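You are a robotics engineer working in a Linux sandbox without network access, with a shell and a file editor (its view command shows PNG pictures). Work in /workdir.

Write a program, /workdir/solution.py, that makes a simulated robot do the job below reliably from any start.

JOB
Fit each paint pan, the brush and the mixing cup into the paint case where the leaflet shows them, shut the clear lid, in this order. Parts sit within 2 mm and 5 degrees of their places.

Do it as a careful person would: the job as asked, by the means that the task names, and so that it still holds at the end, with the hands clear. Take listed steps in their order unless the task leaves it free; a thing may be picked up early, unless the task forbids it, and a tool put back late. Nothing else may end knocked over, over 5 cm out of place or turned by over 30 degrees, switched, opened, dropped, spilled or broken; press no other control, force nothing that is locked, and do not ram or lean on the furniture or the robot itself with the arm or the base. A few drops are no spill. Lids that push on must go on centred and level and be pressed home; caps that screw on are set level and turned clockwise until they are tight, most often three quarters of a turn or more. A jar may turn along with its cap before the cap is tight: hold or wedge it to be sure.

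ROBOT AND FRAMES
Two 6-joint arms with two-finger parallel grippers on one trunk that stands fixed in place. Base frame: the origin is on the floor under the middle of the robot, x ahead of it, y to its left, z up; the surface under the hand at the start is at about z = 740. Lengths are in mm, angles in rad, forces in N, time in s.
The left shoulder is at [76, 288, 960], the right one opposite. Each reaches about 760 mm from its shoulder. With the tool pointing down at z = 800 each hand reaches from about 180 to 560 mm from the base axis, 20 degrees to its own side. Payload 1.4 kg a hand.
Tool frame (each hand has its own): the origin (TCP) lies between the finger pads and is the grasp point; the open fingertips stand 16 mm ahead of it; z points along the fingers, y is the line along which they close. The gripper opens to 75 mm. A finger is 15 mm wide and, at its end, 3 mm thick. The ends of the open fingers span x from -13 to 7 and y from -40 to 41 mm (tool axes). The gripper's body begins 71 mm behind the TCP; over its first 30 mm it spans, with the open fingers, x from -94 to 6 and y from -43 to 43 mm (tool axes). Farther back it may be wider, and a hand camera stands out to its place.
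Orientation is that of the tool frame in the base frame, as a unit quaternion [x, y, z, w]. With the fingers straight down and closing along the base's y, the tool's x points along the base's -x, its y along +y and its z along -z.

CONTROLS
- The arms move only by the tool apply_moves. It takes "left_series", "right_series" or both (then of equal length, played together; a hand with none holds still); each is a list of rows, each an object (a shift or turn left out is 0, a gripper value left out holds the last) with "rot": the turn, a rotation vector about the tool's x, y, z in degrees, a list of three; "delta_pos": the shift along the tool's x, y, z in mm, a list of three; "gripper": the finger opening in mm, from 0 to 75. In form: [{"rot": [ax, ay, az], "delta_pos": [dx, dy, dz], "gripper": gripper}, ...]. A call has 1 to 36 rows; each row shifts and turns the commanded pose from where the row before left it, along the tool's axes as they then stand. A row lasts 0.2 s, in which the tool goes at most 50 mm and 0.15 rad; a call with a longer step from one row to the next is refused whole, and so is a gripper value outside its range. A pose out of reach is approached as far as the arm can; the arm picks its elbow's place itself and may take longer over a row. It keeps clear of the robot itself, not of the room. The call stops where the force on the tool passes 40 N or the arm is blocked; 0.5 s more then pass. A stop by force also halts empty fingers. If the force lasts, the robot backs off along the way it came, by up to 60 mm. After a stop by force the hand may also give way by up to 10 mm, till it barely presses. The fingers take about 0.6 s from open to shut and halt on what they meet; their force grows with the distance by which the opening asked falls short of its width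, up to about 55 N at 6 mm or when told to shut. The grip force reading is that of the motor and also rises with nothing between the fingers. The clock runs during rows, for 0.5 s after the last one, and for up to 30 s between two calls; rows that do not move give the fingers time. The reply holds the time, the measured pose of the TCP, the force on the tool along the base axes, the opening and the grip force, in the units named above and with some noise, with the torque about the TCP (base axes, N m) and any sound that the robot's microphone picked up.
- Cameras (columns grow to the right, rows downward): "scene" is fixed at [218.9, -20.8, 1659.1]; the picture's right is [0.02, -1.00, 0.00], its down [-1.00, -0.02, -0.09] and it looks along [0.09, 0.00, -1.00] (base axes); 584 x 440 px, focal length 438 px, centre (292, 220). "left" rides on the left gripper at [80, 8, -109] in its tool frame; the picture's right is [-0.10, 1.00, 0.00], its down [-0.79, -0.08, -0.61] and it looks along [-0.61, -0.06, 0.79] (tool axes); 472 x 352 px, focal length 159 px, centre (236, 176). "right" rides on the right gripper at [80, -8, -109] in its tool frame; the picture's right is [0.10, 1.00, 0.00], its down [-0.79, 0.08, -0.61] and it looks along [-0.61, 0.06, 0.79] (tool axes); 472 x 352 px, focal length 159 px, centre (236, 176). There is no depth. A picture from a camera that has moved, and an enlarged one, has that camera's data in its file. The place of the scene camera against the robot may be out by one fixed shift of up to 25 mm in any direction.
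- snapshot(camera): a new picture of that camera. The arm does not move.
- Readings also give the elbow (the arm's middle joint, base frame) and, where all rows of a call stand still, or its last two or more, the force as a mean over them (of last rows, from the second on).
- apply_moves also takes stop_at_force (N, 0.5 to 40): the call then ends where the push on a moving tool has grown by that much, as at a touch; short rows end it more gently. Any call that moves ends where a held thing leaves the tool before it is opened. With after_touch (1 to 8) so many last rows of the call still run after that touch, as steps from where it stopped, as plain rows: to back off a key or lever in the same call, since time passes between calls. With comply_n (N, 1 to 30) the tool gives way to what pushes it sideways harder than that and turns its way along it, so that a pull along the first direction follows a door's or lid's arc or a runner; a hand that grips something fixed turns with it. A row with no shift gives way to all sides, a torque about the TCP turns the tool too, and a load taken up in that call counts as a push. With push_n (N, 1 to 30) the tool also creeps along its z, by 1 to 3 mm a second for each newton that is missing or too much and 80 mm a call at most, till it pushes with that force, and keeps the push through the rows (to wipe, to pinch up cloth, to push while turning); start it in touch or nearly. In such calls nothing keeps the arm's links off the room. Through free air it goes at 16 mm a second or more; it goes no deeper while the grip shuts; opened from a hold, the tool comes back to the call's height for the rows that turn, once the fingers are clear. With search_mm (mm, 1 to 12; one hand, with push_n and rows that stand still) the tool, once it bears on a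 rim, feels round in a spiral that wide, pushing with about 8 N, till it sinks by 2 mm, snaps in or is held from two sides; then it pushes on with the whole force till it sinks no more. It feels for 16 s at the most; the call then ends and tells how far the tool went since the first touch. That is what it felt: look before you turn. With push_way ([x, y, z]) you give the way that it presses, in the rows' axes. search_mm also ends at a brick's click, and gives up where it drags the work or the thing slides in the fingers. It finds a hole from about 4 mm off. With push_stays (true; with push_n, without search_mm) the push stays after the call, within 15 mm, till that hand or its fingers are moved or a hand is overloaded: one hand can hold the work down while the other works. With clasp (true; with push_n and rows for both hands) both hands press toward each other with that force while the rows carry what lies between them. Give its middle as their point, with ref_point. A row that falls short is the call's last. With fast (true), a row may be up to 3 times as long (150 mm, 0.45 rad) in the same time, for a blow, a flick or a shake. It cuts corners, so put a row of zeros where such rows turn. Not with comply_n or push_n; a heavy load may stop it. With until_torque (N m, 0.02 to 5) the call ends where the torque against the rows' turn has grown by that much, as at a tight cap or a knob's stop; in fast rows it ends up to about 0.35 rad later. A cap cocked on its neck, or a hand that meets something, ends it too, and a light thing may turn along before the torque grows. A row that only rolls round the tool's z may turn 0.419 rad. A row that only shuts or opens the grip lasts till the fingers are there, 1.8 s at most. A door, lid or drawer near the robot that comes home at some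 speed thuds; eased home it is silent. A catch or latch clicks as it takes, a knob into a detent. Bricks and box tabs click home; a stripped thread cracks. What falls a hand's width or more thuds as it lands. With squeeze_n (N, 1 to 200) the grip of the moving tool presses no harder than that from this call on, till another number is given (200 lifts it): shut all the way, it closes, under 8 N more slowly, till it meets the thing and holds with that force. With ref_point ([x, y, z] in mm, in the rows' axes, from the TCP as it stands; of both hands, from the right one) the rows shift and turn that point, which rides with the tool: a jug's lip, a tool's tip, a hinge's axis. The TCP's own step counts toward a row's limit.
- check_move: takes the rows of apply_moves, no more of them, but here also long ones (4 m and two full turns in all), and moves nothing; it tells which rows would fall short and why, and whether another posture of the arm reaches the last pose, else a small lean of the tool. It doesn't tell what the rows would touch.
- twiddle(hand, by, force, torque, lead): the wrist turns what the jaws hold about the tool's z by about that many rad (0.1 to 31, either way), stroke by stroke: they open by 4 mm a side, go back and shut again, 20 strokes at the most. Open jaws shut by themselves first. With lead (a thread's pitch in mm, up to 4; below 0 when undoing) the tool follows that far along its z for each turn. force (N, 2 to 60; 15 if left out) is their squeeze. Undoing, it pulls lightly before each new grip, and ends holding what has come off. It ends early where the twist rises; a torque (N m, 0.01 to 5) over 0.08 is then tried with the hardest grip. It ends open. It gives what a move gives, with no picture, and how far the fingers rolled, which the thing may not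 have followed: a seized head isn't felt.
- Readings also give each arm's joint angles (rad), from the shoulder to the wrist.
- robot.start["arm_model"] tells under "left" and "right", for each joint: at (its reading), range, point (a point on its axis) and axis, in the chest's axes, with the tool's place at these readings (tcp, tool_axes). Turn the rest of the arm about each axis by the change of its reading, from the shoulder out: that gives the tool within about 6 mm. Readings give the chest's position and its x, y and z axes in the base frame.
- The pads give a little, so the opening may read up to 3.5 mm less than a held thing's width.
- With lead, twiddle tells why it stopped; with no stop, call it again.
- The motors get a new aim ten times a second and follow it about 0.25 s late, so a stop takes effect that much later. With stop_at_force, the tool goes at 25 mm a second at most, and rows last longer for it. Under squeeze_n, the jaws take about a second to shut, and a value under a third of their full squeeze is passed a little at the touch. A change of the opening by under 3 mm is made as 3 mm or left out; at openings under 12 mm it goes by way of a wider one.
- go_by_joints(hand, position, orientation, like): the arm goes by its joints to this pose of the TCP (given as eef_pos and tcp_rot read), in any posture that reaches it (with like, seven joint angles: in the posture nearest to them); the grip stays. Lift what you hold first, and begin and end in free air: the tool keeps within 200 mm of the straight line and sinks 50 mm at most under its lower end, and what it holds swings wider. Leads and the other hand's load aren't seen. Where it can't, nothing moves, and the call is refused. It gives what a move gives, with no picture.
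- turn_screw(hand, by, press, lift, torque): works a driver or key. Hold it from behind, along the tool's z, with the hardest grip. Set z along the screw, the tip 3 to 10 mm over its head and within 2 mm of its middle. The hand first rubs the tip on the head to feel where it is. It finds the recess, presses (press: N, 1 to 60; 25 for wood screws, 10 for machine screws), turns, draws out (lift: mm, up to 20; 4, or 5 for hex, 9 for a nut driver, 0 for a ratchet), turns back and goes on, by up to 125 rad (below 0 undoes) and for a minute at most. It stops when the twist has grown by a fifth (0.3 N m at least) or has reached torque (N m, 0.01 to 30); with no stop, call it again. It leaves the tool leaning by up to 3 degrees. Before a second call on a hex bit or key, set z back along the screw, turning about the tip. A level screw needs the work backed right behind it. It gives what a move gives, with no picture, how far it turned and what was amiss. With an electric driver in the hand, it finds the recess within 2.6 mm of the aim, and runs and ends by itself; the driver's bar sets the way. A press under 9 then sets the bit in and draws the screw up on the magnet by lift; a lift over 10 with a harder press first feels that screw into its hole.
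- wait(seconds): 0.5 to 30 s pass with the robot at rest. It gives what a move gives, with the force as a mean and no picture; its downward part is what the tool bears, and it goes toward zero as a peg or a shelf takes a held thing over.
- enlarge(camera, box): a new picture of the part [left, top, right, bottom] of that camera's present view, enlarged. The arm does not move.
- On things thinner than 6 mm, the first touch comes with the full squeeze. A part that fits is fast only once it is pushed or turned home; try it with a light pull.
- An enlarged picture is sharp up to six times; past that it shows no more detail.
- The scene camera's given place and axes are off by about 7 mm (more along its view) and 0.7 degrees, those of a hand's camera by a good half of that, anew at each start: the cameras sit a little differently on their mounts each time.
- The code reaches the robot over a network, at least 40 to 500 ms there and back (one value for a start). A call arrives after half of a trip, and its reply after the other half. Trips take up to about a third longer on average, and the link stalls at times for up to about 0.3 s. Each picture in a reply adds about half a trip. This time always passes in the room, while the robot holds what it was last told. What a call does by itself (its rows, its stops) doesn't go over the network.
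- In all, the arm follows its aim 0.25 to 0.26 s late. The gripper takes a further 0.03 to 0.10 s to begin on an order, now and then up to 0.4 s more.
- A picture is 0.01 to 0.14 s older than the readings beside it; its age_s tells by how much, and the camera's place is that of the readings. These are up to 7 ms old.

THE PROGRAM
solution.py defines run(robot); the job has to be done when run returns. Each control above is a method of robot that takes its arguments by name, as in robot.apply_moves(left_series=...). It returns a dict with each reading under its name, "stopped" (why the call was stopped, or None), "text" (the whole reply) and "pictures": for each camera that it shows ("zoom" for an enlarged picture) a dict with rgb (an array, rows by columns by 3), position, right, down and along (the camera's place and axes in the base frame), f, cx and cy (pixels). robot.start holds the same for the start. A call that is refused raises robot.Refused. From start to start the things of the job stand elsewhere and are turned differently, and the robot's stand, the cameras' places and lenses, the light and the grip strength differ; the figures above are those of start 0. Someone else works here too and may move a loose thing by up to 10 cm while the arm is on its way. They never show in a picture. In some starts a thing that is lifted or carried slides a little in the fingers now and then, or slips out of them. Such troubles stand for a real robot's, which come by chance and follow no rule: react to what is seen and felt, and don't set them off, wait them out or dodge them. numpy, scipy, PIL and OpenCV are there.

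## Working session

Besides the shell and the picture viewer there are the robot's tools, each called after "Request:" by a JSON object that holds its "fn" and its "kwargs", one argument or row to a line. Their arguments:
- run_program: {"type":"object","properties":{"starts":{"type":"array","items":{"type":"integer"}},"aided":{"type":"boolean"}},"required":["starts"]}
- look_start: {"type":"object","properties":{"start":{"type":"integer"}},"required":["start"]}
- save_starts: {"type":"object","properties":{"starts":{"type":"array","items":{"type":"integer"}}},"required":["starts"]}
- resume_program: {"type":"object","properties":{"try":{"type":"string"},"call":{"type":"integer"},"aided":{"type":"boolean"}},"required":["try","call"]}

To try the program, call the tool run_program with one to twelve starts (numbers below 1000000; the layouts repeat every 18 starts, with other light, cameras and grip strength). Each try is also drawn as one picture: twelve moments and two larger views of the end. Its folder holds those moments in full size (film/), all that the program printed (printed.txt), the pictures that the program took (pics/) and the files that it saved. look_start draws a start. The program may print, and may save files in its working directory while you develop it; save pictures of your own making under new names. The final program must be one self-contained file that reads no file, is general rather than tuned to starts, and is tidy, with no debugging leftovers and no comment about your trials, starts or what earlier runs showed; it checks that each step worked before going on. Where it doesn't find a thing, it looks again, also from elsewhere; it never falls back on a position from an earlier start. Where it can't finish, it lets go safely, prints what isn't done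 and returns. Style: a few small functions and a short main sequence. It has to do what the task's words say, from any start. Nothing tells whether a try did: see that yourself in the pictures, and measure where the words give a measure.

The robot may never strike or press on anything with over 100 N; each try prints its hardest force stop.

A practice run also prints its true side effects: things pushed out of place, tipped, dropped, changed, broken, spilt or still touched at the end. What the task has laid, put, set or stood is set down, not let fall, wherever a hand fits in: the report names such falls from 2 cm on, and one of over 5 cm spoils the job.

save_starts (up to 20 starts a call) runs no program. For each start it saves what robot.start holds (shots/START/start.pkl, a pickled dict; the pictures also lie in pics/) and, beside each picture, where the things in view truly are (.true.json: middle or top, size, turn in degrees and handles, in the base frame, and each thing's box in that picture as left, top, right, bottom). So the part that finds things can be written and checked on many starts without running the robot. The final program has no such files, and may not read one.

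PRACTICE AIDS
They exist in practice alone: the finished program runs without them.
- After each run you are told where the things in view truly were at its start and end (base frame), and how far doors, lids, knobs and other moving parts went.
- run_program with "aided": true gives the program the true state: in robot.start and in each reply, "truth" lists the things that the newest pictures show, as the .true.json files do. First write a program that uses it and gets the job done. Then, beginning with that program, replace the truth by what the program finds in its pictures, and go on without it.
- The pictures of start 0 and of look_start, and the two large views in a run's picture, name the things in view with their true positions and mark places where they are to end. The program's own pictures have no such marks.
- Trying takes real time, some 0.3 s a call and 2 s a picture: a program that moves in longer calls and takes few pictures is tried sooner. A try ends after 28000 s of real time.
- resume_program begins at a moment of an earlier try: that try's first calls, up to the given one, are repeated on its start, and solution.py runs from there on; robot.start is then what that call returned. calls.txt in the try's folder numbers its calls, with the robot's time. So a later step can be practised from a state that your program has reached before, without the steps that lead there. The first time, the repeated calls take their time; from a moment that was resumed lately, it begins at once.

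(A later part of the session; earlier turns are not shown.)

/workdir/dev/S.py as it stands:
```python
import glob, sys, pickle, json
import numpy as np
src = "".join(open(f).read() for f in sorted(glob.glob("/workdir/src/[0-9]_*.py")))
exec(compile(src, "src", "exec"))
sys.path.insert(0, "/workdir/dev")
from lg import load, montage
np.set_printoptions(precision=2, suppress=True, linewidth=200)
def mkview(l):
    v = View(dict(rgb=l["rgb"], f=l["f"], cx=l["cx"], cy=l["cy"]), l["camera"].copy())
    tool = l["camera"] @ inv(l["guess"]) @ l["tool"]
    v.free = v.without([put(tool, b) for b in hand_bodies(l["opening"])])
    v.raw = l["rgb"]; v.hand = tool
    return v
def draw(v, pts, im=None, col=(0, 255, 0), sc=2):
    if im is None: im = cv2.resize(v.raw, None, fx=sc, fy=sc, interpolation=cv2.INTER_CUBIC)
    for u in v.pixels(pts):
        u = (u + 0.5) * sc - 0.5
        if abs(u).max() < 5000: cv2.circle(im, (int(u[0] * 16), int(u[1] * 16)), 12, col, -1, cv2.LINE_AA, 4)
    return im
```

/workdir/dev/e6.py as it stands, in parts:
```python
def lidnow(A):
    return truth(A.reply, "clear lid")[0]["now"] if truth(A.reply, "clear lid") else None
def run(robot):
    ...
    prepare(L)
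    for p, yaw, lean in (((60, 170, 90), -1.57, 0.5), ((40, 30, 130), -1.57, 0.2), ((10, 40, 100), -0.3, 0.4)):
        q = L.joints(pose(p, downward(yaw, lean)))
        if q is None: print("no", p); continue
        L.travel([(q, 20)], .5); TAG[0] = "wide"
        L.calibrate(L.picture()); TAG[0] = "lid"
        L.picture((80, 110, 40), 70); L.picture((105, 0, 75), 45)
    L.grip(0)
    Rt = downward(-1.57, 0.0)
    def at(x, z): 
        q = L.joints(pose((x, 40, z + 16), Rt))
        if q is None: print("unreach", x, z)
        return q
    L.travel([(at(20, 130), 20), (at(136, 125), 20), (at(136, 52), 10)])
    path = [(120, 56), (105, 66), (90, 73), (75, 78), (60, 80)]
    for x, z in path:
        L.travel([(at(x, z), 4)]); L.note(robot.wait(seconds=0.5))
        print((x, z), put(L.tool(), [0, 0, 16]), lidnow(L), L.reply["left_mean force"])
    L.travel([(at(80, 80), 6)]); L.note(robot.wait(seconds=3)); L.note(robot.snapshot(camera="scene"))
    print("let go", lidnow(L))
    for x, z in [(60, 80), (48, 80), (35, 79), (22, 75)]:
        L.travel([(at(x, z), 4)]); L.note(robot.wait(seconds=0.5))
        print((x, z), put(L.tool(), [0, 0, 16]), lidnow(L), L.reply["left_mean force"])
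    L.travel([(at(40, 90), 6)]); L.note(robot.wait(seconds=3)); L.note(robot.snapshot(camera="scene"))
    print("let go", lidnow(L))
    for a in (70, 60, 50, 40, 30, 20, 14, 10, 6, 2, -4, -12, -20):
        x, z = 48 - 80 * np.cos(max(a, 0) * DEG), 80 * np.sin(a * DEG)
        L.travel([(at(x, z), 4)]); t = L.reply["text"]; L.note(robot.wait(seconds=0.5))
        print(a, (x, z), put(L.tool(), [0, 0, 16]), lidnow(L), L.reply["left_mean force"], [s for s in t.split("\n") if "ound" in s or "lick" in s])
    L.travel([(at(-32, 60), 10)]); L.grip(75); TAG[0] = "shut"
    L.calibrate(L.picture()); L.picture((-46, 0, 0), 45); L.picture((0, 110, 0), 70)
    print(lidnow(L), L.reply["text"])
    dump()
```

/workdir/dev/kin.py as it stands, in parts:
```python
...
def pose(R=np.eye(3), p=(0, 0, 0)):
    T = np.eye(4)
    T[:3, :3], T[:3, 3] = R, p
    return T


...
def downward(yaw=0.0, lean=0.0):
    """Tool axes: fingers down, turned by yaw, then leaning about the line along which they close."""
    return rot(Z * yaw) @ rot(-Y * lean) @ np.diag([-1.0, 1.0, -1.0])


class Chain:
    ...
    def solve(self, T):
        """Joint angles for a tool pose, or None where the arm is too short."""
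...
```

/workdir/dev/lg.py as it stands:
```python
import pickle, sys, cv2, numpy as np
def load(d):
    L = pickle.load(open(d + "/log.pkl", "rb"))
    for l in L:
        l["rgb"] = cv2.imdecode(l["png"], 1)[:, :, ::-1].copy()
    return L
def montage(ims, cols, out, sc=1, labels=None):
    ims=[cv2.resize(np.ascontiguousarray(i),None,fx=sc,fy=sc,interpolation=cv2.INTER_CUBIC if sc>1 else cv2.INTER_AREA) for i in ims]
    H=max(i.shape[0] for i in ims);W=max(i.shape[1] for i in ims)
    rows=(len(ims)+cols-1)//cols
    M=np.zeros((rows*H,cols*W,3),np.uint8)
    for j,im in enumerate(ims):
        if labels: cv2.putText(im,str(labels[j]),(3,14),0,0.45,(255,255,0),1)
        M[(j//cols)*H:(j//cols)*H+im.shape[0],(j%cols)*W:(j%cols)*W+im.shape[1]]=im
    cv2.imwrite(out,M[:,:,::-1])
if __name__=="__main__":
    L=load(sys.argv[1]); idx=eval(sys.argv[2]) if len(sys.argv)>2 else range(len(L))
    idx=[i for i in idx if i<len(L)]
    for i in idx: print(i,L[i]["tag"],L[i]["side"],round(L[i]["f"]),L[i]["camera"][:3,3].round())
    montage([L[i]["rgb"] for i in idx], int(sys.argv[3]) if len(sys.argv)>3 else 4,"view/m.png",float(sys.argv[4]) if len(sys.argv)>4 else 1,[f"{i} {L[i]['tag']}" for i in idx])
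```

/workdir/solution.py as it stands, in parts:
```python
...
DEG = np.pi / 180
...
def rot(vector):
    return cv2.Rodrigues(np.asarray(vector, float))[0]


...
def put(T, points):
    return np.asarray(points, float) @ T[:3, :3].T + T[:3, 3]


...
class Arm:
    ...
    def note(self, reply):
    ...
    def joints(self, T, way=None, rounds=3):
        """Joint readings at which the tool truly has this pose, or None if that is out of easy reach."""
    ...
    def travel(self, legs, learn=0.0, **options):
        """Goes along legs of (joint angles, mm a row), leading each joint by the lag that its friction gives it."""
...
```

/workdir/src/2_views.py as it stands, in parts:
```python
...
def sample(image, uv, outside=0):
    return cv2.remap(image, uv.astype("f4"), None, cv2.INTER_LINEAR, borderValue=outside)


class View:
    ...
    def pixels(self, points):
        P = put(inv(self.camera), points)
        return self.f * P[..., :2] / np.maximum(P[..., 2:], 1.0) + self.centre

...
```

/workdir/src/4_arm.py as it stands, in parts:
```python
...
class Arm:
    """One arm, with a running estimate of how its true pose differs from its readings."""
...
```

Request:
{"fn": "run_program", "kwargs": {
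  "starts": [0],
  "aided": true
}}

```text
start 0: the program crashed; ended at 31 s after 24 calls; force stops 0; side effects: none; picture: runs/010_start0/film.png
truly, at the start (base frame, mm): red paint pan middle [510.0, -63.0, 747.0], turned -46.0 degrees; orange paint pan middle [537.0, 52.0, 747.0], turned -134.0 degrees; yellow paint pan middle [312.0, -233.0, 747.0], turned 64.0 degrees; green paint pan middle [301.0, 242.0, 747.0], turned 61.0 degrees; blue paint pan middle [512.0, 174.0, 747.0], turned -106.0 degrees; purple paint pan middle [322.0, -61.0, 747.0], turned 155.0 degrees; brown paint pan middle [231.0, -43.0, 747.0], turned 94.0 degrees; black paint pan middle [260.0, 80.0, 747.0], turned 101.0 degrees; paint brush middle [274.0, -171.0, 746.0], turned 177.0 degrees; mixing cup middle [522.0, -199.0, 748.0], turned 110.0 degrees; clear lid middle [501.0, 0.0, 787.0], turned to 130.0 degrees (shut 0.0, open 130.0); paint case middle [415.0, 0.0, 749.0], turned -90.0 degrees; leaflet middle [684.0, 0.0, 873.0], turned -90.0 degrees
truly, at the end (base frame, mm): red paint pan middle [510.0, -63.0, 747.0], turned -46.0 degrees; orange paint pan middle [537.0, 52.0, 747.0], turned -134.0 degrees; yellow paint pan middle [312.0, -233.0, 747.0], turned 64.0 degrees; green paint pan middle [301.0, 242.0, 747.0], turned 61.0 degrees; blue paint pan middle [512.0, 174.0, 747.0], turned -106.0 degrees; purple paint pan middle [322.0, -61.0, 747.0], turned 155.0 degrees; brown paint pan middle [231.0, -43.0, 747.0], turned 94.0 degrees; black paint pan middle [260.0, 80.0, 747.0], turned 101.0 degrees; paint brush middle [274.0, -171.0, 746.0], turned 177.0 degrees; mixing cup middle [522.0, -199.0, 748.0], turned 110.0 degrees; clear lid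 middle [501.0, 0.0, 787.0], turned to 130.0 degrees (shut 0.0, open 130.0); paint case middle [415.0, 0.0, 749.0], turned -90.0 degrees; leaflet middle [684.0, 0.0, 873.0], turned -90.0 degrees
truly, parts that move: clear lid turns from 0 (shut) to 130 (open) degrees: 130 at the start, 130 to 130 on the way, 130 at the end
fingers True [  80.27    7.47 -110.1 ] [  82.5    10.51 -113.94]
left cal True [ 7.52 -7.21 11.76 -0.9  -3.33  0.75]
left cal True [-0.46 -1.98 -2.39 -0.72 -0.77 -0.09]
left cal True [-1.58 -1.44  0.64 -0.04 -0.48 -0.76]
unreach 20 130
unreach 136 125
unreach 136 52
Traceback (most recent call last):
  File "solution.py", line 541, in run
    L.travel([(at(20, 130), 20), (at(136, 125), 20), (at(136, 52), 10)])
    ~~~~~~~~^^^^^^^^^^^^^^^^^^^^^^^^^^^^^^^^^^^^^^^^^^^^^^^^^^^^^^^^^^^^
  File "solution.py", line 379, in travel
    way = np.where(abs(goal - q) > 0.1 * DEG, np.sign(goal - q), self.way)
                       ~~~~~^~~
TypeError: unsupported operand type(s) for -: 'NoneType' and 'float'
```

```bash
cd /workdir; cat > dev/t_r2.py <<'EOF'
exec(open("/workdir/dev/S.py").read())
class Rb: pass
rb = Rb(); rb.start = pickle.load(open("shots/0/start.pkl", "rb"))
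A = Arm(rb, "left", [0, 0, 756]); c = A.chain
print(c.range / DEG); print(c.point, c.axis, c.at / DEG)
base = np.r_[c.point[0][:2], 0]
for name, f in (("yaw0", lambda l: downward(0, l)), ("yaw90 sidetilt", lambda l: rot(-Y * l) @ downward(-np.pi / 2, 0))):
  for z in (0, 50, 100, 150, 200):
    print(name, "z", z)
    for lean in (-15, 0, 15, 30, 45, 60):
        s = ""
        for r in range(100, 720, 20):
            q = c.solve(pose(base + [r, 0, 756 + z], f(lean * DEG)))
            if q is None: s += " "; continue
            bad = np.nonzero((q < c.range[:, 0] + A.SPARE) | (q > c.range[:, 1] - A.SPARE))[0]
            s += "." if not len(bad) else str(bad[0])
        print(f"   {lean:4d} |{s}|")
print("r: 100..700 by 20")
EOF
python dev/t_r2.py
```

```text
[[-148.  173.]
 [ -88.  118.]
 [   2.  175.]
 [ -88.   88.]
 [   2.  178.]
 [-118.  118.]]
[[  60.2  299.8  919.2]
 [  76.5  288.2  960.1]
 [ 162.1  227.4 1202.3]
 [ 367.6   81.4 1195.8]
 [ 400.    58.5 1121.9]
 [ 368.    81.6 1086.5]] [[ 0.    0.   -1.  ]
 [ 0.58  0.82  0.  ]
 [ 0.58  0.82  0.  ]
 [ 0.58  0.82  0.  ]
 [ 0.82 -0.58  0.  ]
 [-0.01 -0.01  1.  ]] [35.38 23.42 81.82 74.66 90.55 35.1 ]
yaw0 z 0
    -15 |.................              |
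      0 |22..................           |
     15 |22222..................        |
     30 |22222222..................     |
     45 |111 2222222..................  |
     60 |0011112222222..................|
yaw0 z 50
    -15 |................3              |
      0 |2...................           |
     15 |2222...................        |
     30 |22222222..................     |
     45 |11122222222..................  |
     60 |00111 22222222.................|
yaw0 z 100
    -15 |..............33               |
      0 |...................            |
     15 |2.....................         |
     30 |222222....................     |
     45 |1112222222...................  |
     60 |0011122222222..................|
yaw0 z 150
    -15 |............3333               |
      0 |.................3             |
     15 |.....................          |
     30 |.........................      |
     45 |1122222.....................   |
     60 |001112222222...................|
yaw0 z 200
    -15 |.......33333333                |
      0 |...............33              |
     15 |....................           |
     30 |........................       |
     45 |...........................    |
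     60 |00112222...................... |
yaw90 sidetilt z 0
    -15 |2..................            |
      0 |2222..................         |
     15 |2222222..................      |
     30 |2222222222..................   |
     45 |2211222222222..................|
     60 |222111222222233................|
yaw90 sidetilt z 50
    -15 |..................3            |
      0 |222...................         |
     15 |222222...................      |
     30 |2222222222..................   |
     45 |2222222222222..................|
     60 |22211122222222.................|
yaw90 sidetilt z 100
    -15 |................33             |
      0 |.....................          |
     15 |2222....................2      |
     30 |22222222....................   |
     45 |222222222222..................2|
     60 |222112222222222................|
yaw90 sidetilt z 150
    -15 |.............33332             |
      0 |...................3           |
     15 |........................       |
     30 |.22........................    |
     45 |2222222222.................... |
     60 |22221222222222.................|
yaw90 sidetilt z 200
    -15 |3333333333333333               |
      0 |3................33            |
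     15 |.......................        |
     30 |3.........................     |
     45 |33...........................  |
     60 |322222222222...................|
r: 100..700 by 20
```

```bash
cd /workdir; ls shots/3 shots/3/pics; python - <<'EOF'
import sys; sys.path.insert(0,"dev")
from lg import *
ims=[pickle.load(open(f"shots/{s}/start.pkl","rb"))["pictures"]["scene"]["rgb"] for s in range(18)]
montage(ims[:9],3,"view/m.png",1,list(range(9))); montage(ims[9:],3,"view/m2.png",1,list(range(9,18)))
EOF
```

```text
shots/3:
pics
start.pkl

shots/3/pics:
000_left.json
000_left.png
000_left.true.json
000_right.json
000_right.png
000_right.true.json
000_scene.json
000_scene.png
000_scene.true.json
```

View /workdir/view/m.png

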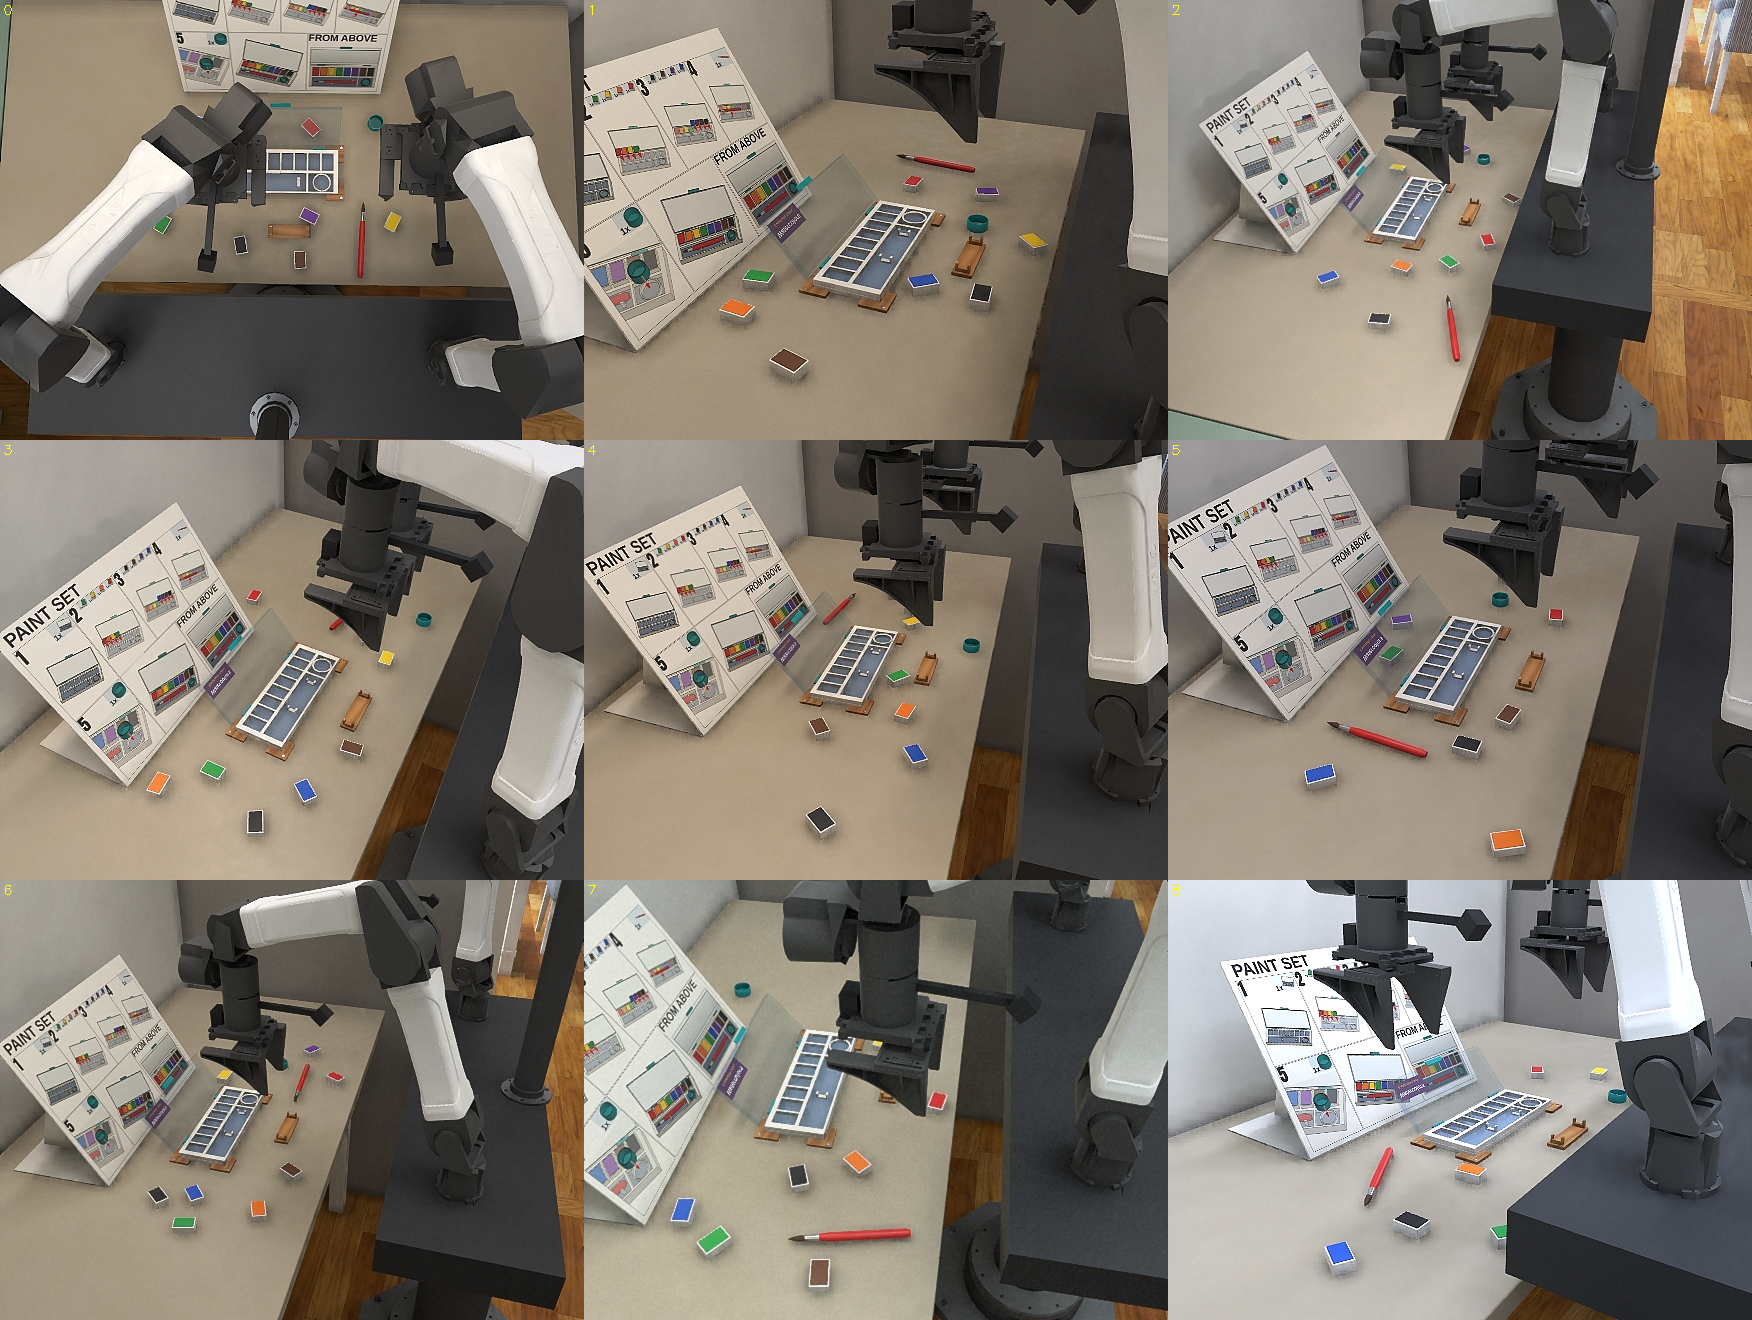

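View /workdir/view/m2.png

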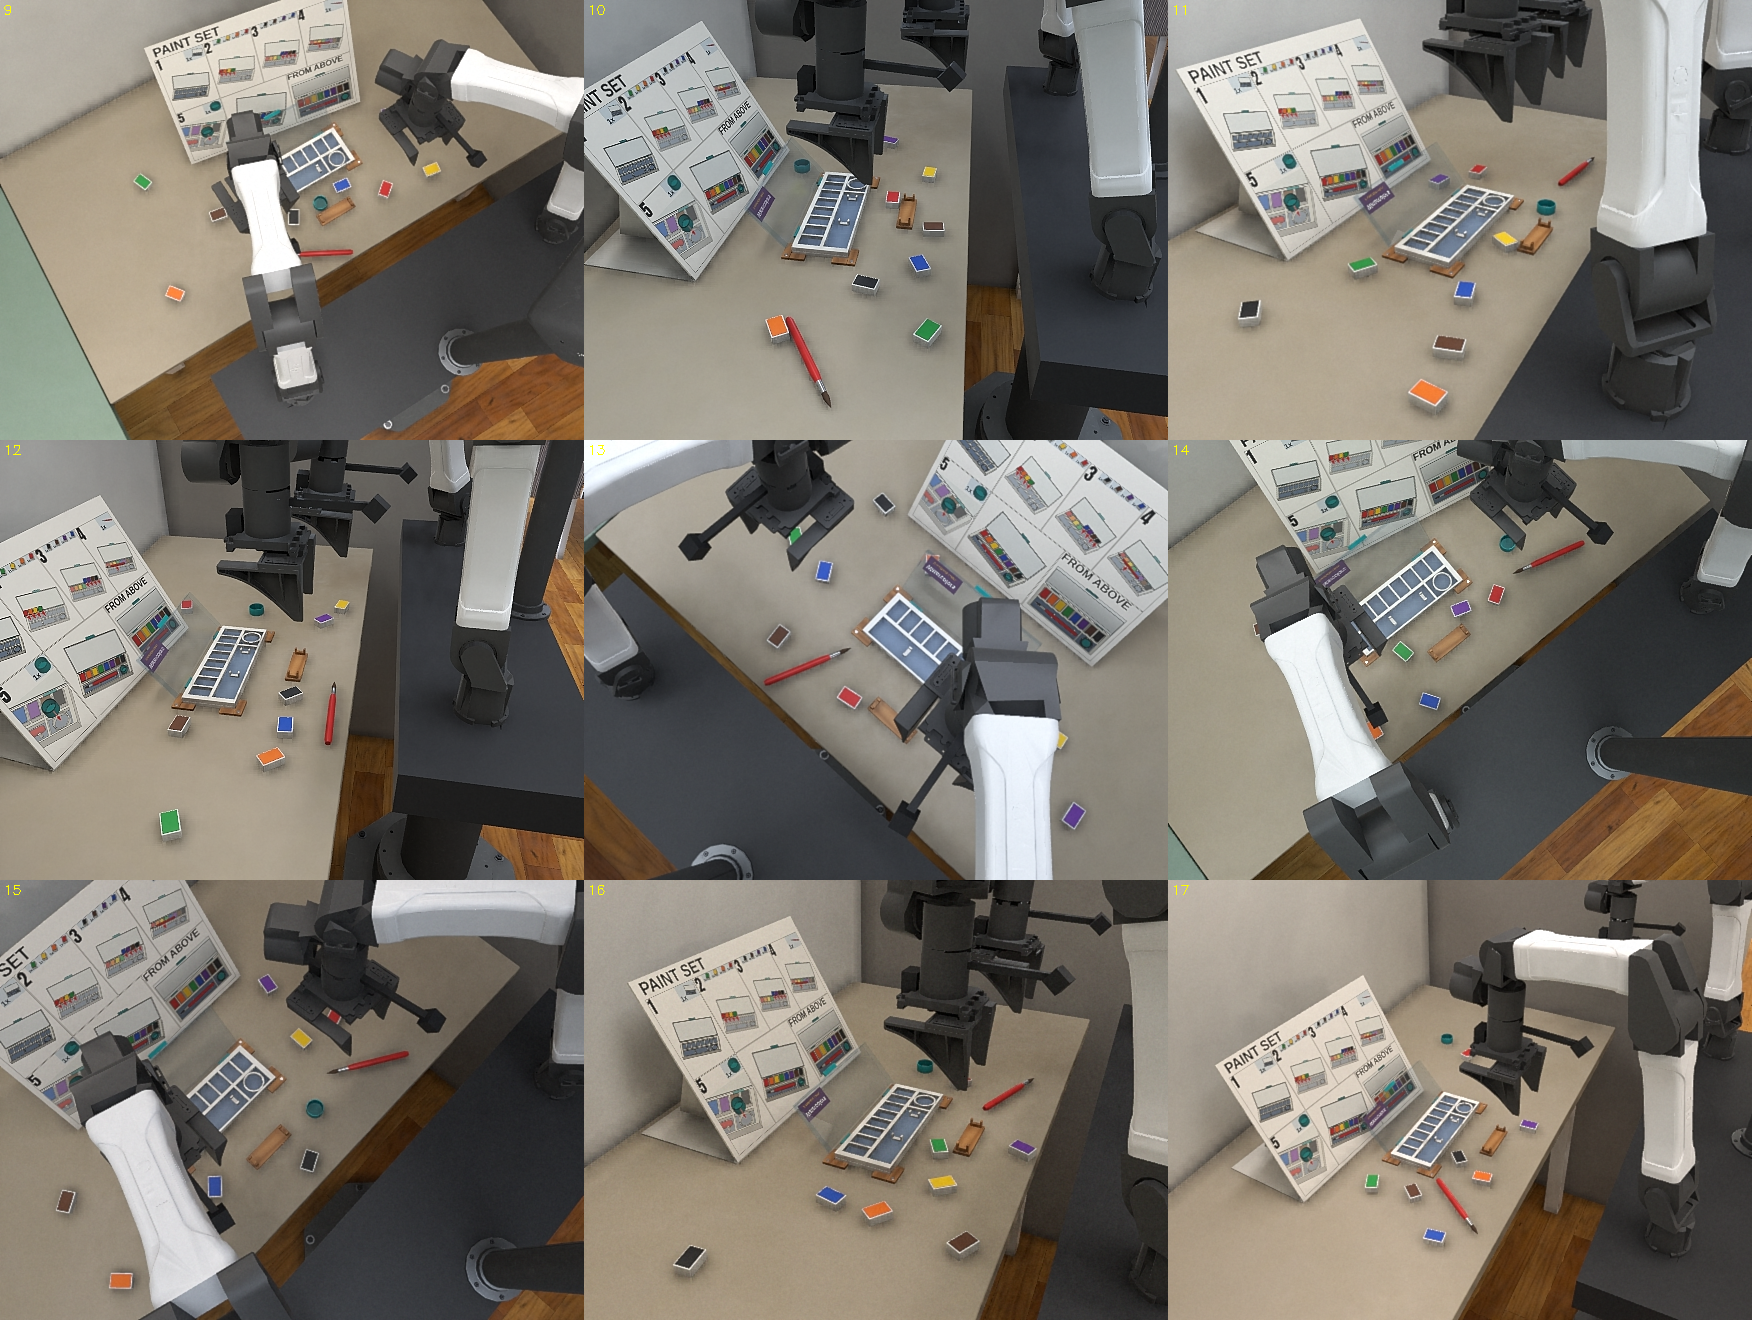

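```bash
cd /workdir; python - <<'EOF'
s=open("dev/e6.py").read()
s=s.replace('''    Rt = downward(-1.57, 0.0)
    def at(x, z): 
        q = L.joints(pose((x, 40, z + 16), Rt))
''','''    Rt = downward(-0.9, 0.5)
    def at(x, z): 
        q = L.joints(pose((x, 70, z), Rt) @ pose([0, 0, -16]))
''').replace("(at(20, 130), 20), (at(136, 125), 20), (at(136, 52), 10)", "(at(20, 130), 20), (at(110, 120), 20), (at(146, 50), 10)").replace("path = [(120, 56)","path = [(132, 50), (120, 56)")
open("dev/e6.py","w").write(s)
EOF
cat > dev/t_r3.py <<'EOF'
exec(open("/workdir/dev/S.py").read())
class Rb: pass
rb = Rb(); rb.start = pickle.load(open("shots/0/start.pkl", "rb"))
L = Arm(rb, "left", [415, 0, 756])
Rt = downward(-0.9, 0.5)
for x,z in ((20,130),(110,120),(146,50),(60,80),(-32,-20),(-32,60)):
    print(x,z,L.joints(pose((x, 70, z), Rt) @ pose([0, 0, -16])))
EOF
python dev/t_r3.py; cat src/[1-4]_*.py dev/hook.py dev/e6.py > solution.py
```

```text
20 130 [ 0.51  0.38  1.71  0.58  1.39 -0.35]
110 120 [ 0.42  0.71  1.24  0.74  1.35 -0.43]
146 50 [ 0.39  0.93  1.13  0.63  1.33 -0.46]
60 80 [ 0.46  0.58  1.63  0.47  1.37 -0.39]
-32 -20 [ 0.58  0.57  2.16 -0.06  1.42 -0.28]
-32 60 [ 0.58  0.35  2.08  0.24  1.42 -0.28]
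```

Request:
{"fn": "run_program", "kwargs": {
  "starts": [0],
  "aided": true
}}

```text
start 0: the program crashed; ended at 62 s after 40 calls; force stops 0; side effects: none; picture: runs/011_start0/film.png
truly, at the start (base frame, mm): red paint pan middle [510.0, -63.0, 747.0], turned -46.0 degrees; orange paint pan middle [537.0, 52.0, 747.0], turned -134.0 degrees; yellow paint pan middle [312.0, -233.0, 747.0], turned 64.0 degrees; green paint pan middle [301.0, 242.0, 747.0], turned 61.0 degrees; blue paint pan middle [512.0, 174.0, 747.0], turned -106.0 degrees; purple paint pan middle [322.0, -61.0, 747.0], turned 155.0 degrees; brown paint pan middle [231.0, -43.0, 747.0], turned 94.0 degrees; black paint pan middle [260.0, 80.0, 747.0], turned 101.0 degrees; paint brush middle [274.0, -171.0, 746.0], turned 177.0 degrees; mixing cup middle [522.0, -199.0, 748.0], turned 110.0 degrees; clear lid middle [501.0, 0.0, 787.0], turned to 130.0 degrees (shut 0.0, open 130.0); paint case middle [415.0, 0.0, 749.0], turned -90.0 degrees; leaflet middle [684.0, 0.0, 873.0], turned -90.0 degrees
truly, at the end (base frame, mm): red paint pan middle [510.0, -63.0, 747.0], turned -46.0 degrees; orange paint pan middle [537.0, 52.0, 747.0], turned -134.0 degrees; yellow paint pan middle [312.0, -233.0, 747.0], turned 64.0 degrees; green paint pan middle [301.0, 242.0, 747.0], turned 61.0 degrees; blue paint pan middle [512.0, 174.0, 747.0], turned -106.0 degrees; purple paint pan middle [322.0, -61.0, 747.0], turned 155.0 degrees; brown paint pan middle [231.0, -43.0, 747.0], turned 94.0 degrees; black paint pan middle [260.0, 80.0, 747.0], turned 101.0 degrees; paint brush middle [274.0, -171.0, 746.0], turned 177.0 degrees; mixing cup middle [522.0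, -199.0, 748.0], turned 110.0 degrees; clear lid middle [466.0, 0.0, 805.0], turned to 83.4 degrees (shut 0.0, open 130.0); paint case middle [415.0, 0.0, 749.0], turned -90.0 degrees; leaflet middle [684.0, 0.0, 873.0], turned -90.0 degrees
truly, parts that move: clear lid turns from 0 (shut) to 130 (open) degrees: 130 at the start, 83.4 to 130 on the way, 83.4 at the end
fingers True [  80.27    7.47 -110.1 ] [  82.5    10.51 -113.94]
left cal True [ 7.54 -7.22 11.73 -0.9  -3.33  0.75]
left cal True [-0.48 -1.97 -2.37 -0.72 -0.77 -0.09]
left cal True [-1.5  -1.34  0.75 -0.04 -0.47 -0.72]
(132, 50) [131.01  72.57  45.6 ] 130.0 [11.2, -3.63, -0.73]
(120, 56) [122.06  72.32  53.97] 123.4 [11.25, -3.01, -0.51]
(105, 66) [107.65  71.64  64.27] 112.8 [10.44, -3.03, -0.5]
(90, 73) [92.18 72.04 71.19] 102.3 [9.73, -3.03, -0.2]
(75, 78) [76.29 72.14 75.46] 92.6 [9.09, -2.9, -0.48]
(60, 80) [60.58 69.03 77.99] 83.5 [8.89, -2.68, -0.46]
Traceback (most recent call last):
  File "solution.py", line 546, in run
    L.travel([(at(80, 80), 6)]); L.note(robot.wait(seconds=3)); L.note(robot.snapshot(camera="scene"))
                                                                ~~~~~~^^^^^^^^^^^^^^^^^^^^^^^^^^^^^^^^
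  File "solution.py", line 313, in note
    self.read = pose(value("eef_pos"), Rotation.from_quat(value("tcp_rot")).as_matrix())
                     ~~~~~^^^^^^^^^^^
  File "solution.py", line 312, in <lambda>
    value = lambda name: reply[f"{self.side}_{name}"]
                         ~~~~~^^^^^^^^^^^^^^^^^^^^^^^
KeyError: 'left_eef_pos'
```

```bash
cd /workdir; sed -i 's/; L.note(robot.snapshot(camera="scene"))//' dev/e6.py; python - <<'EOF'
s=open("/workdir/dev/e6.py").read()
s=s.replace('''    for a in (70, 60, 50, 40, 30, 20, 14, 10, 6, 2, -4, -12, -20):
''','''    for a in (70, 60, 50, 40, 30, 20, 14, 10, 6, 2, -4, -12, -20, -35, -50):
        if a in (50, 30, 20, 10):
            L.travel([(at(x + 6, z + 15), 6)]); L.note(robot.wait(seconds=2)); print("let go", lidnow(L))
''')
open("/workdir/dev/e6.py","w").write(s)
EOF
cat src/[1-4]_*.py dev/hook.py dev/e6.py > solution.py
```

```text
(no output)
```

Request:
{"fn": "run_program", "kwargs": {
  "starts": [0],
  "aided": true
}}

```text
start 0: the program ran to its end; ended at 158 s after 94 calls; force stops 2, the hardest at 48 N; side effects: none; picture: runs/012_start0/film.png
truly, at the start (base frame, mm): red paint pan middle [510.0, -63.0, 747.0], turned -46.0 degrees; orange paint pan middle [537.0, 52.0, 747.0], turned -134.0 degrees; yellow paint pan middle [312.0, -233.0, 747.0], turned 64.0 degrees; green paint pan middle [301.0, 242.0, 747.0], turned 61.0 degrees; blue paint pan middle [512.0, 174.0, 747.0], turned -106.0 degrees; purple paint pan middle [322.0, -61.0, 747.0], turned 155.0 degrees; brown paint pan middle [231.0, -43.0, 747.0], turned 94.0 degrees; black paint pan middle [260.0, 80.0, 747.0], turned 101.0 degrees; paint brush middle [274.0, -171.0, 746.0], turned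 177.0 degrees; mixing cup middle [522.0, -199.0, 748.0], turned 110.0 degrees; clear lid middle [501.0, 0.0, 787.0], turned to 130.0 degrees (shut 0.0, open 130.0); paint case middle [415.0, 0.0, 749.0], turned -90.0 degrees; leaflet middle [684.0, 0.0, 873.0], turned -90.0 degrees
truly, at the end (base frame, mm): red paint pan middle [510.0, -63.0, 747.0], turned -46.0 degrees; orange paint pan middle [537.0, 52.0, 747.0], turned -134.0 degrees; yellow paint pan middle [312.0, -233.0, 747.0], turned 64.0 degrees; blue paint pan middle [512.0, 174.0, 747.0], turned -106.0 degrees; purple paint pan middle [322.0, -61.0, 747.0], turned 155.0 degrees; brown paint pan middle [231.0, -43.0, 747.0], turned 94.0 degrees; black paint pan middle [260.0, 80.0, 747.0], turned 101.0 degrees; paint brush middle [274.0, -171.0, 746.0], turned 177.0 degrees; mixing cup middle [522.0, -199.0, 748.0], turned 110.0 degrees; clear lid middle [415.0, -1.0, 765.0], turned to -0.0 degrees (shut 0.0, open 130.0); paint case middle [416.0, -1.0, 749.0], turned -90.0 degrees; leaflet middle [684.0, 0.0, 873.0], turned -90.0 degrees
truly, parts that move: clear lid turns from 0 (shut) to 130 (open) degrees: 130 at the start, -0 to 130 on the way, -0 at the end
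4(69.28203230275508)) [ 8.34 71.49 68.97] 2.5 [7.09, -2.51, -1.21] []
let go 2.5
50 (np.float64(-3.4230087749231473), np.float64(61.28355544951824)) [-1.52 72.9  60.76] 2.5 [6.63, -2.15, -1.26] []
40 (np.float64(-13.28355544951824), np.float64(51.42300877492314)) [-11.99  71.9   51.3 ] 2.5 [6.67, -2.41, -1.58] []
let go 2.5
30 (np.float64(-21.2820323027551), np.float64(39.99999999999999)) [-20.4   73.82  38.32] 2.5 [1.01, 0.53, 2.79] []
let go 2.5
20 (np.float64(-27.17540966287268), np.float64(27.361611466053496)) [-28.32  72.25  24.56] 2.5 [1.64, 0.14, 2.36] []
14 (np.float64(-29.623658102079716), np.float64(19.353751647973418)) [-31.22  73.13  17.37] 2.0 [2.1, 0.37, 3.89] []
let go 2.5
10 (np.float64(-30.784620240976636), np.float64(13.891854213354426)) [-30.65  72.17  16.49] 1.6 [0.12, 0.64, 6.72] []
6 (np.float64(-31.561751629461867), np.float64(8.362277061412279)) [-30.34  71.61  14.12] -0.0 [0.9, 2.09, 10.05] ['heard: click']
2 (np.float64(-31.951266161527656), np.float64(2.7919597362000776)) [-30.26  71.8   13.94] -0.0 [-0.52, 2.31, 15.38] []
-4 (np.float64(-32.0), np.float64(-5.580517899530024)) [-30.4   71.54  13.72] -0.0 [-3.59, 4.94, 19.84] []
-12 (np.float64(-32.0), np.float64(-16.63293526542075)) [-30.55  71.01  13.65] -0.0 [-6.79, 6.47, 28.22] []
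-20 (np.float64(-32.0), np.float64(-27.361611466053496)) [-31.87  72.03   9.53] -0.0 [-8.78, 8.96, 35.75] []
STOP None
-35 (np.float64(-32.0), np.float64(-45.886114908083684)) [-26.05  69.51  14.78] -0.0 [-0.01, 0.18, 0.44] []
STOP None
-50 (np.float64(-32.0), np.float64(-61.28355544951824)) [-25.97  69.37  14.68] -0.0 [-0.85, 0.51, 2.51] []
-0.0 t: 156.8
left_eef_pos: [385.1, 80.6, 827.3]
left_tcp_rot: [0.429, 0.875, -0.109, 0.194]
left_wrist_force: [2.3, -0.5, -3.2]
left_mean force: [0.3, 0.4, -3.2]
left_torque: [-0.05, 0.07, 0.0]
left_opening: 74.5
left_grip_force: 0.0
left_joint angles: [0.555, 0.401, 0.0, 1.995, 0.33, 1.396, -0.319]
left_elbow: [164.9, 234.9, 1203.0]
right_eef_pos: [300.7, -400.1, 981.0]
right_tcp_rot: [0.003, 1.0, -0.002, 0.002]
right_wrist_force: [-0.2, -0.4, 0.2]
right_mean force: [0.31, -0.13, 0.07]
right_torque: [0.02, -0.01, 0.02]
right_opening: 75.0
right_grip_force: 0.0
right_joint angles: [-0.339, 0.108, 0.0, 1.707, 1.321, 1.573, -0.332]
right_elbow: [105.9, -315.9, 1222.1]
left joints allow a turn about the tool's z of: [1.745, -2.443]
chest position: [0.1, 0.0, 960.1]
chest axes: [[1.0, 0.0, 0.0], [0.0, 1.0, 0.0], [0.0, 0.0, 1.0]]
stops so far: 2, the hardest at 48 N
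```

```bash
cd /workdir; head -24 runs/012_start0/printed.txt | sed 's/np.float64//g'; tail -32 runs/012_start0/calls.txt | cut -c1-220; python dev/lg.py runs/012_start0 "range(5,20)" 4 1
```

```text
fingers True [  80.27    7.47 -110.1 ] [  82.57   10.48 -114.06]
left cal True [ 7.67 -7.01 11.72 -0.88 -3.36  0.79]
left cal True [-0.62 -1.97 -2.39 -0.78 -0.72 -0.06]
left cal True [-1.73 -1.34  0.51 -0.03 -0.45 -0.77]
(132, 50) [131.57  72.59  46.05] 130.0 [11.82, -3.51, -1.1]
(120, 56) [121.79  71.5   54.39] 123.2 [10.06, -2.62, -0.83]
(105, 66) [107.94  71.69  64.13] 113.0 [10.89, -2.92, -0.62]
(90, 73) [91.95 71.67 71.51] 102.3 [10.02, -2.62, -0.33]
(75, 78) [76.19 71.23 75.59] 92.6 [9.26, -2.86, -0.74]
(60, 80) [60.71 70.6  77.62] 83.2 [8.81, -3.17, -0.4]
let go 83.2
(60, 80) [62.31 73.03 78.61] 83.2 [8.65, -2.58, -0.59]
(48, 80) [48.75 71.29 78.35] 76.0 [7.91, -2.72, -0.5]
(35, 79) [35.74 70.56 77.64] 2.5 [7.81, -2.59, -0.89]
(22, 75) [22.73 71.7  74.35] 2.5 [7.97, -2.76, -0.74]
let go 2.5
70 ((20.638388533946493), (75.17540966287267)) [22.18 73.04 73.87] 2.5 [7.94, -2.8, -0.72] []
60 ((7.999999999999993), (69.28203230275508)) [ 8.34 71.49 68.97] 2.5 [7.09, -2.51, -1.21] []
let go 2.5
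50 ((-3.4230087749231473), (61.28355544951824)) [-1.52 72.9  60.76] 2.5 [6.63, -2.15, -1.26] []
40 ((-13.28355544951824), (51.42300877492314)) [-11.99  71.9   51.3 ] 2.5 [6.67, -2.41, -1.58] []
let go 2.5
30 ((-21.2820323027551), (39.99999999999999)) [-20.4   73.82  38.32] 2.5 [1.01, 0.53, 2.79] []
let go 2.5
63 105.5 s wait
64 107.2 s apply_moves
65 109.8 s wait
66 112.5 s apply_moves
67 113.8 s wait
68 115.1 s apply_moves
69 116.3 s wait
70 118.2 s apply_moves
71 120.9 s wait
72 123.2 s apply_moves
73 124.4 s wait
74 125.9 s apply_moves
75 127.1 s wait
76 128.8 s apply_moves
77 130.0 s wait
78 132.3 s apply_moves
79 133.5 s wait
80 136.3 s apply_moves
81 137.4 s wait
82 140.8 s apply_moves
83 142.0 s wait
84 145.4 s apply_moves
85 146.3 s go_by_joints
86 147.5 s wait
87 151.0 s apply_moves
88 151.9 s go_by_joints
89 153.1 s wait
90 155.3 s apply_moves
91 156.8 s apply_moves
92 157.1 s snapshot
93 157.5 s enlarge
94 157.8 s enlarge
5 wide left 159 [ 69. 300. 153.]
6 lid left 736 [ 69. 300. 153.]
7 lid left 952 [ 69. 300. 153.]
8 wide left 159 [ 52. 133. 222.]
9 lid left 456 [ 51. 133. 222.]
10 lid left 952 [ 51. 133. 222.]
11 wide left 159 [-102.   85.  170.]
12 lid left 692 [-102.   85.  170.]
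13 lid left 952 [-102.   85.  170.]
14 shut left 159 [-105.  183.  137.]
15 shut left 952 [-105.  183.  137.]
16 shut left 554 [-105.  183.  137.]
```

View /workdir/view/m.png

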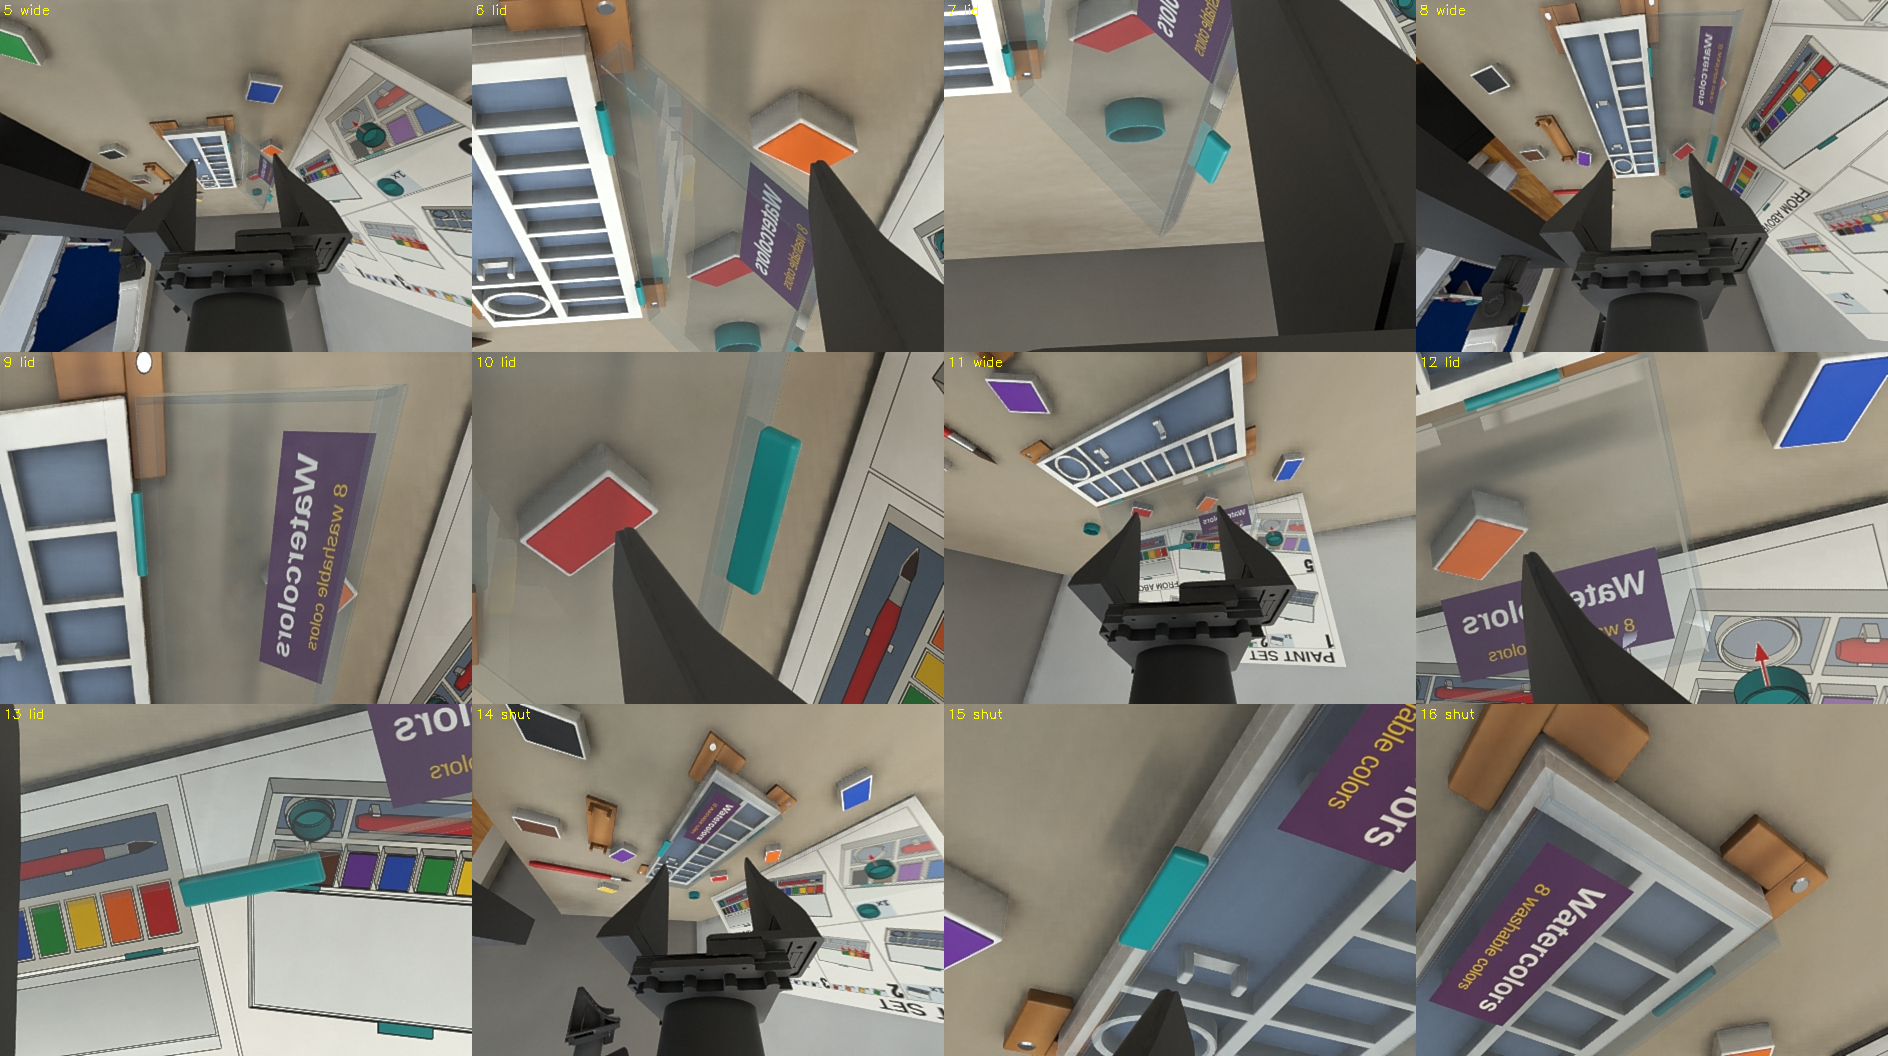

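```bash
cd /workdir; cat > dev/t_lid.py <<'EOF'
exec(open("/workdir/dev/S.py").read())
L = load("runs/012_start0")
def lid(a): return pose([48, 0, 0], rot(Y * a * DEG))
def rect(v, T, xs, ys, z, s=0.25):
    gx, gy = np.meshgrid(np.arange(*xs, s), np.arange(*ys, s), indexing="ij")
    r = sample(v.raw, v.pixels(put(T, np.stack([gx, gy, z + 0 * gx], -1))))
    for x in range(xs[0], xs[1], 10): r[int((x - xs[0]) / s), ::6] = (255, 255, 0)
    for y in range(ys[0], ys[1], 10): r[::6, int((y - ys[0]) / s)] = (255, 255, 0)
    return r
ims = []
for i, a in ((9, 130), (12, 130), (16, 0), (6, 130)):
    ims.append(rect(mkview(L[i]), lid(a), (-110, -30), (20, 130), 12.5))
for i, a in ((10, 130), (13, 130), (15, 0), (7, 130)):
    ims.append(rect(mkview(L[i]), lid(a), (-110, -80), (-30, 30), 12.5, 0.14))
montage(ims, 4, "view/m.png")
EOF
python dev/t_lid.py
```

```text
(no output)
```

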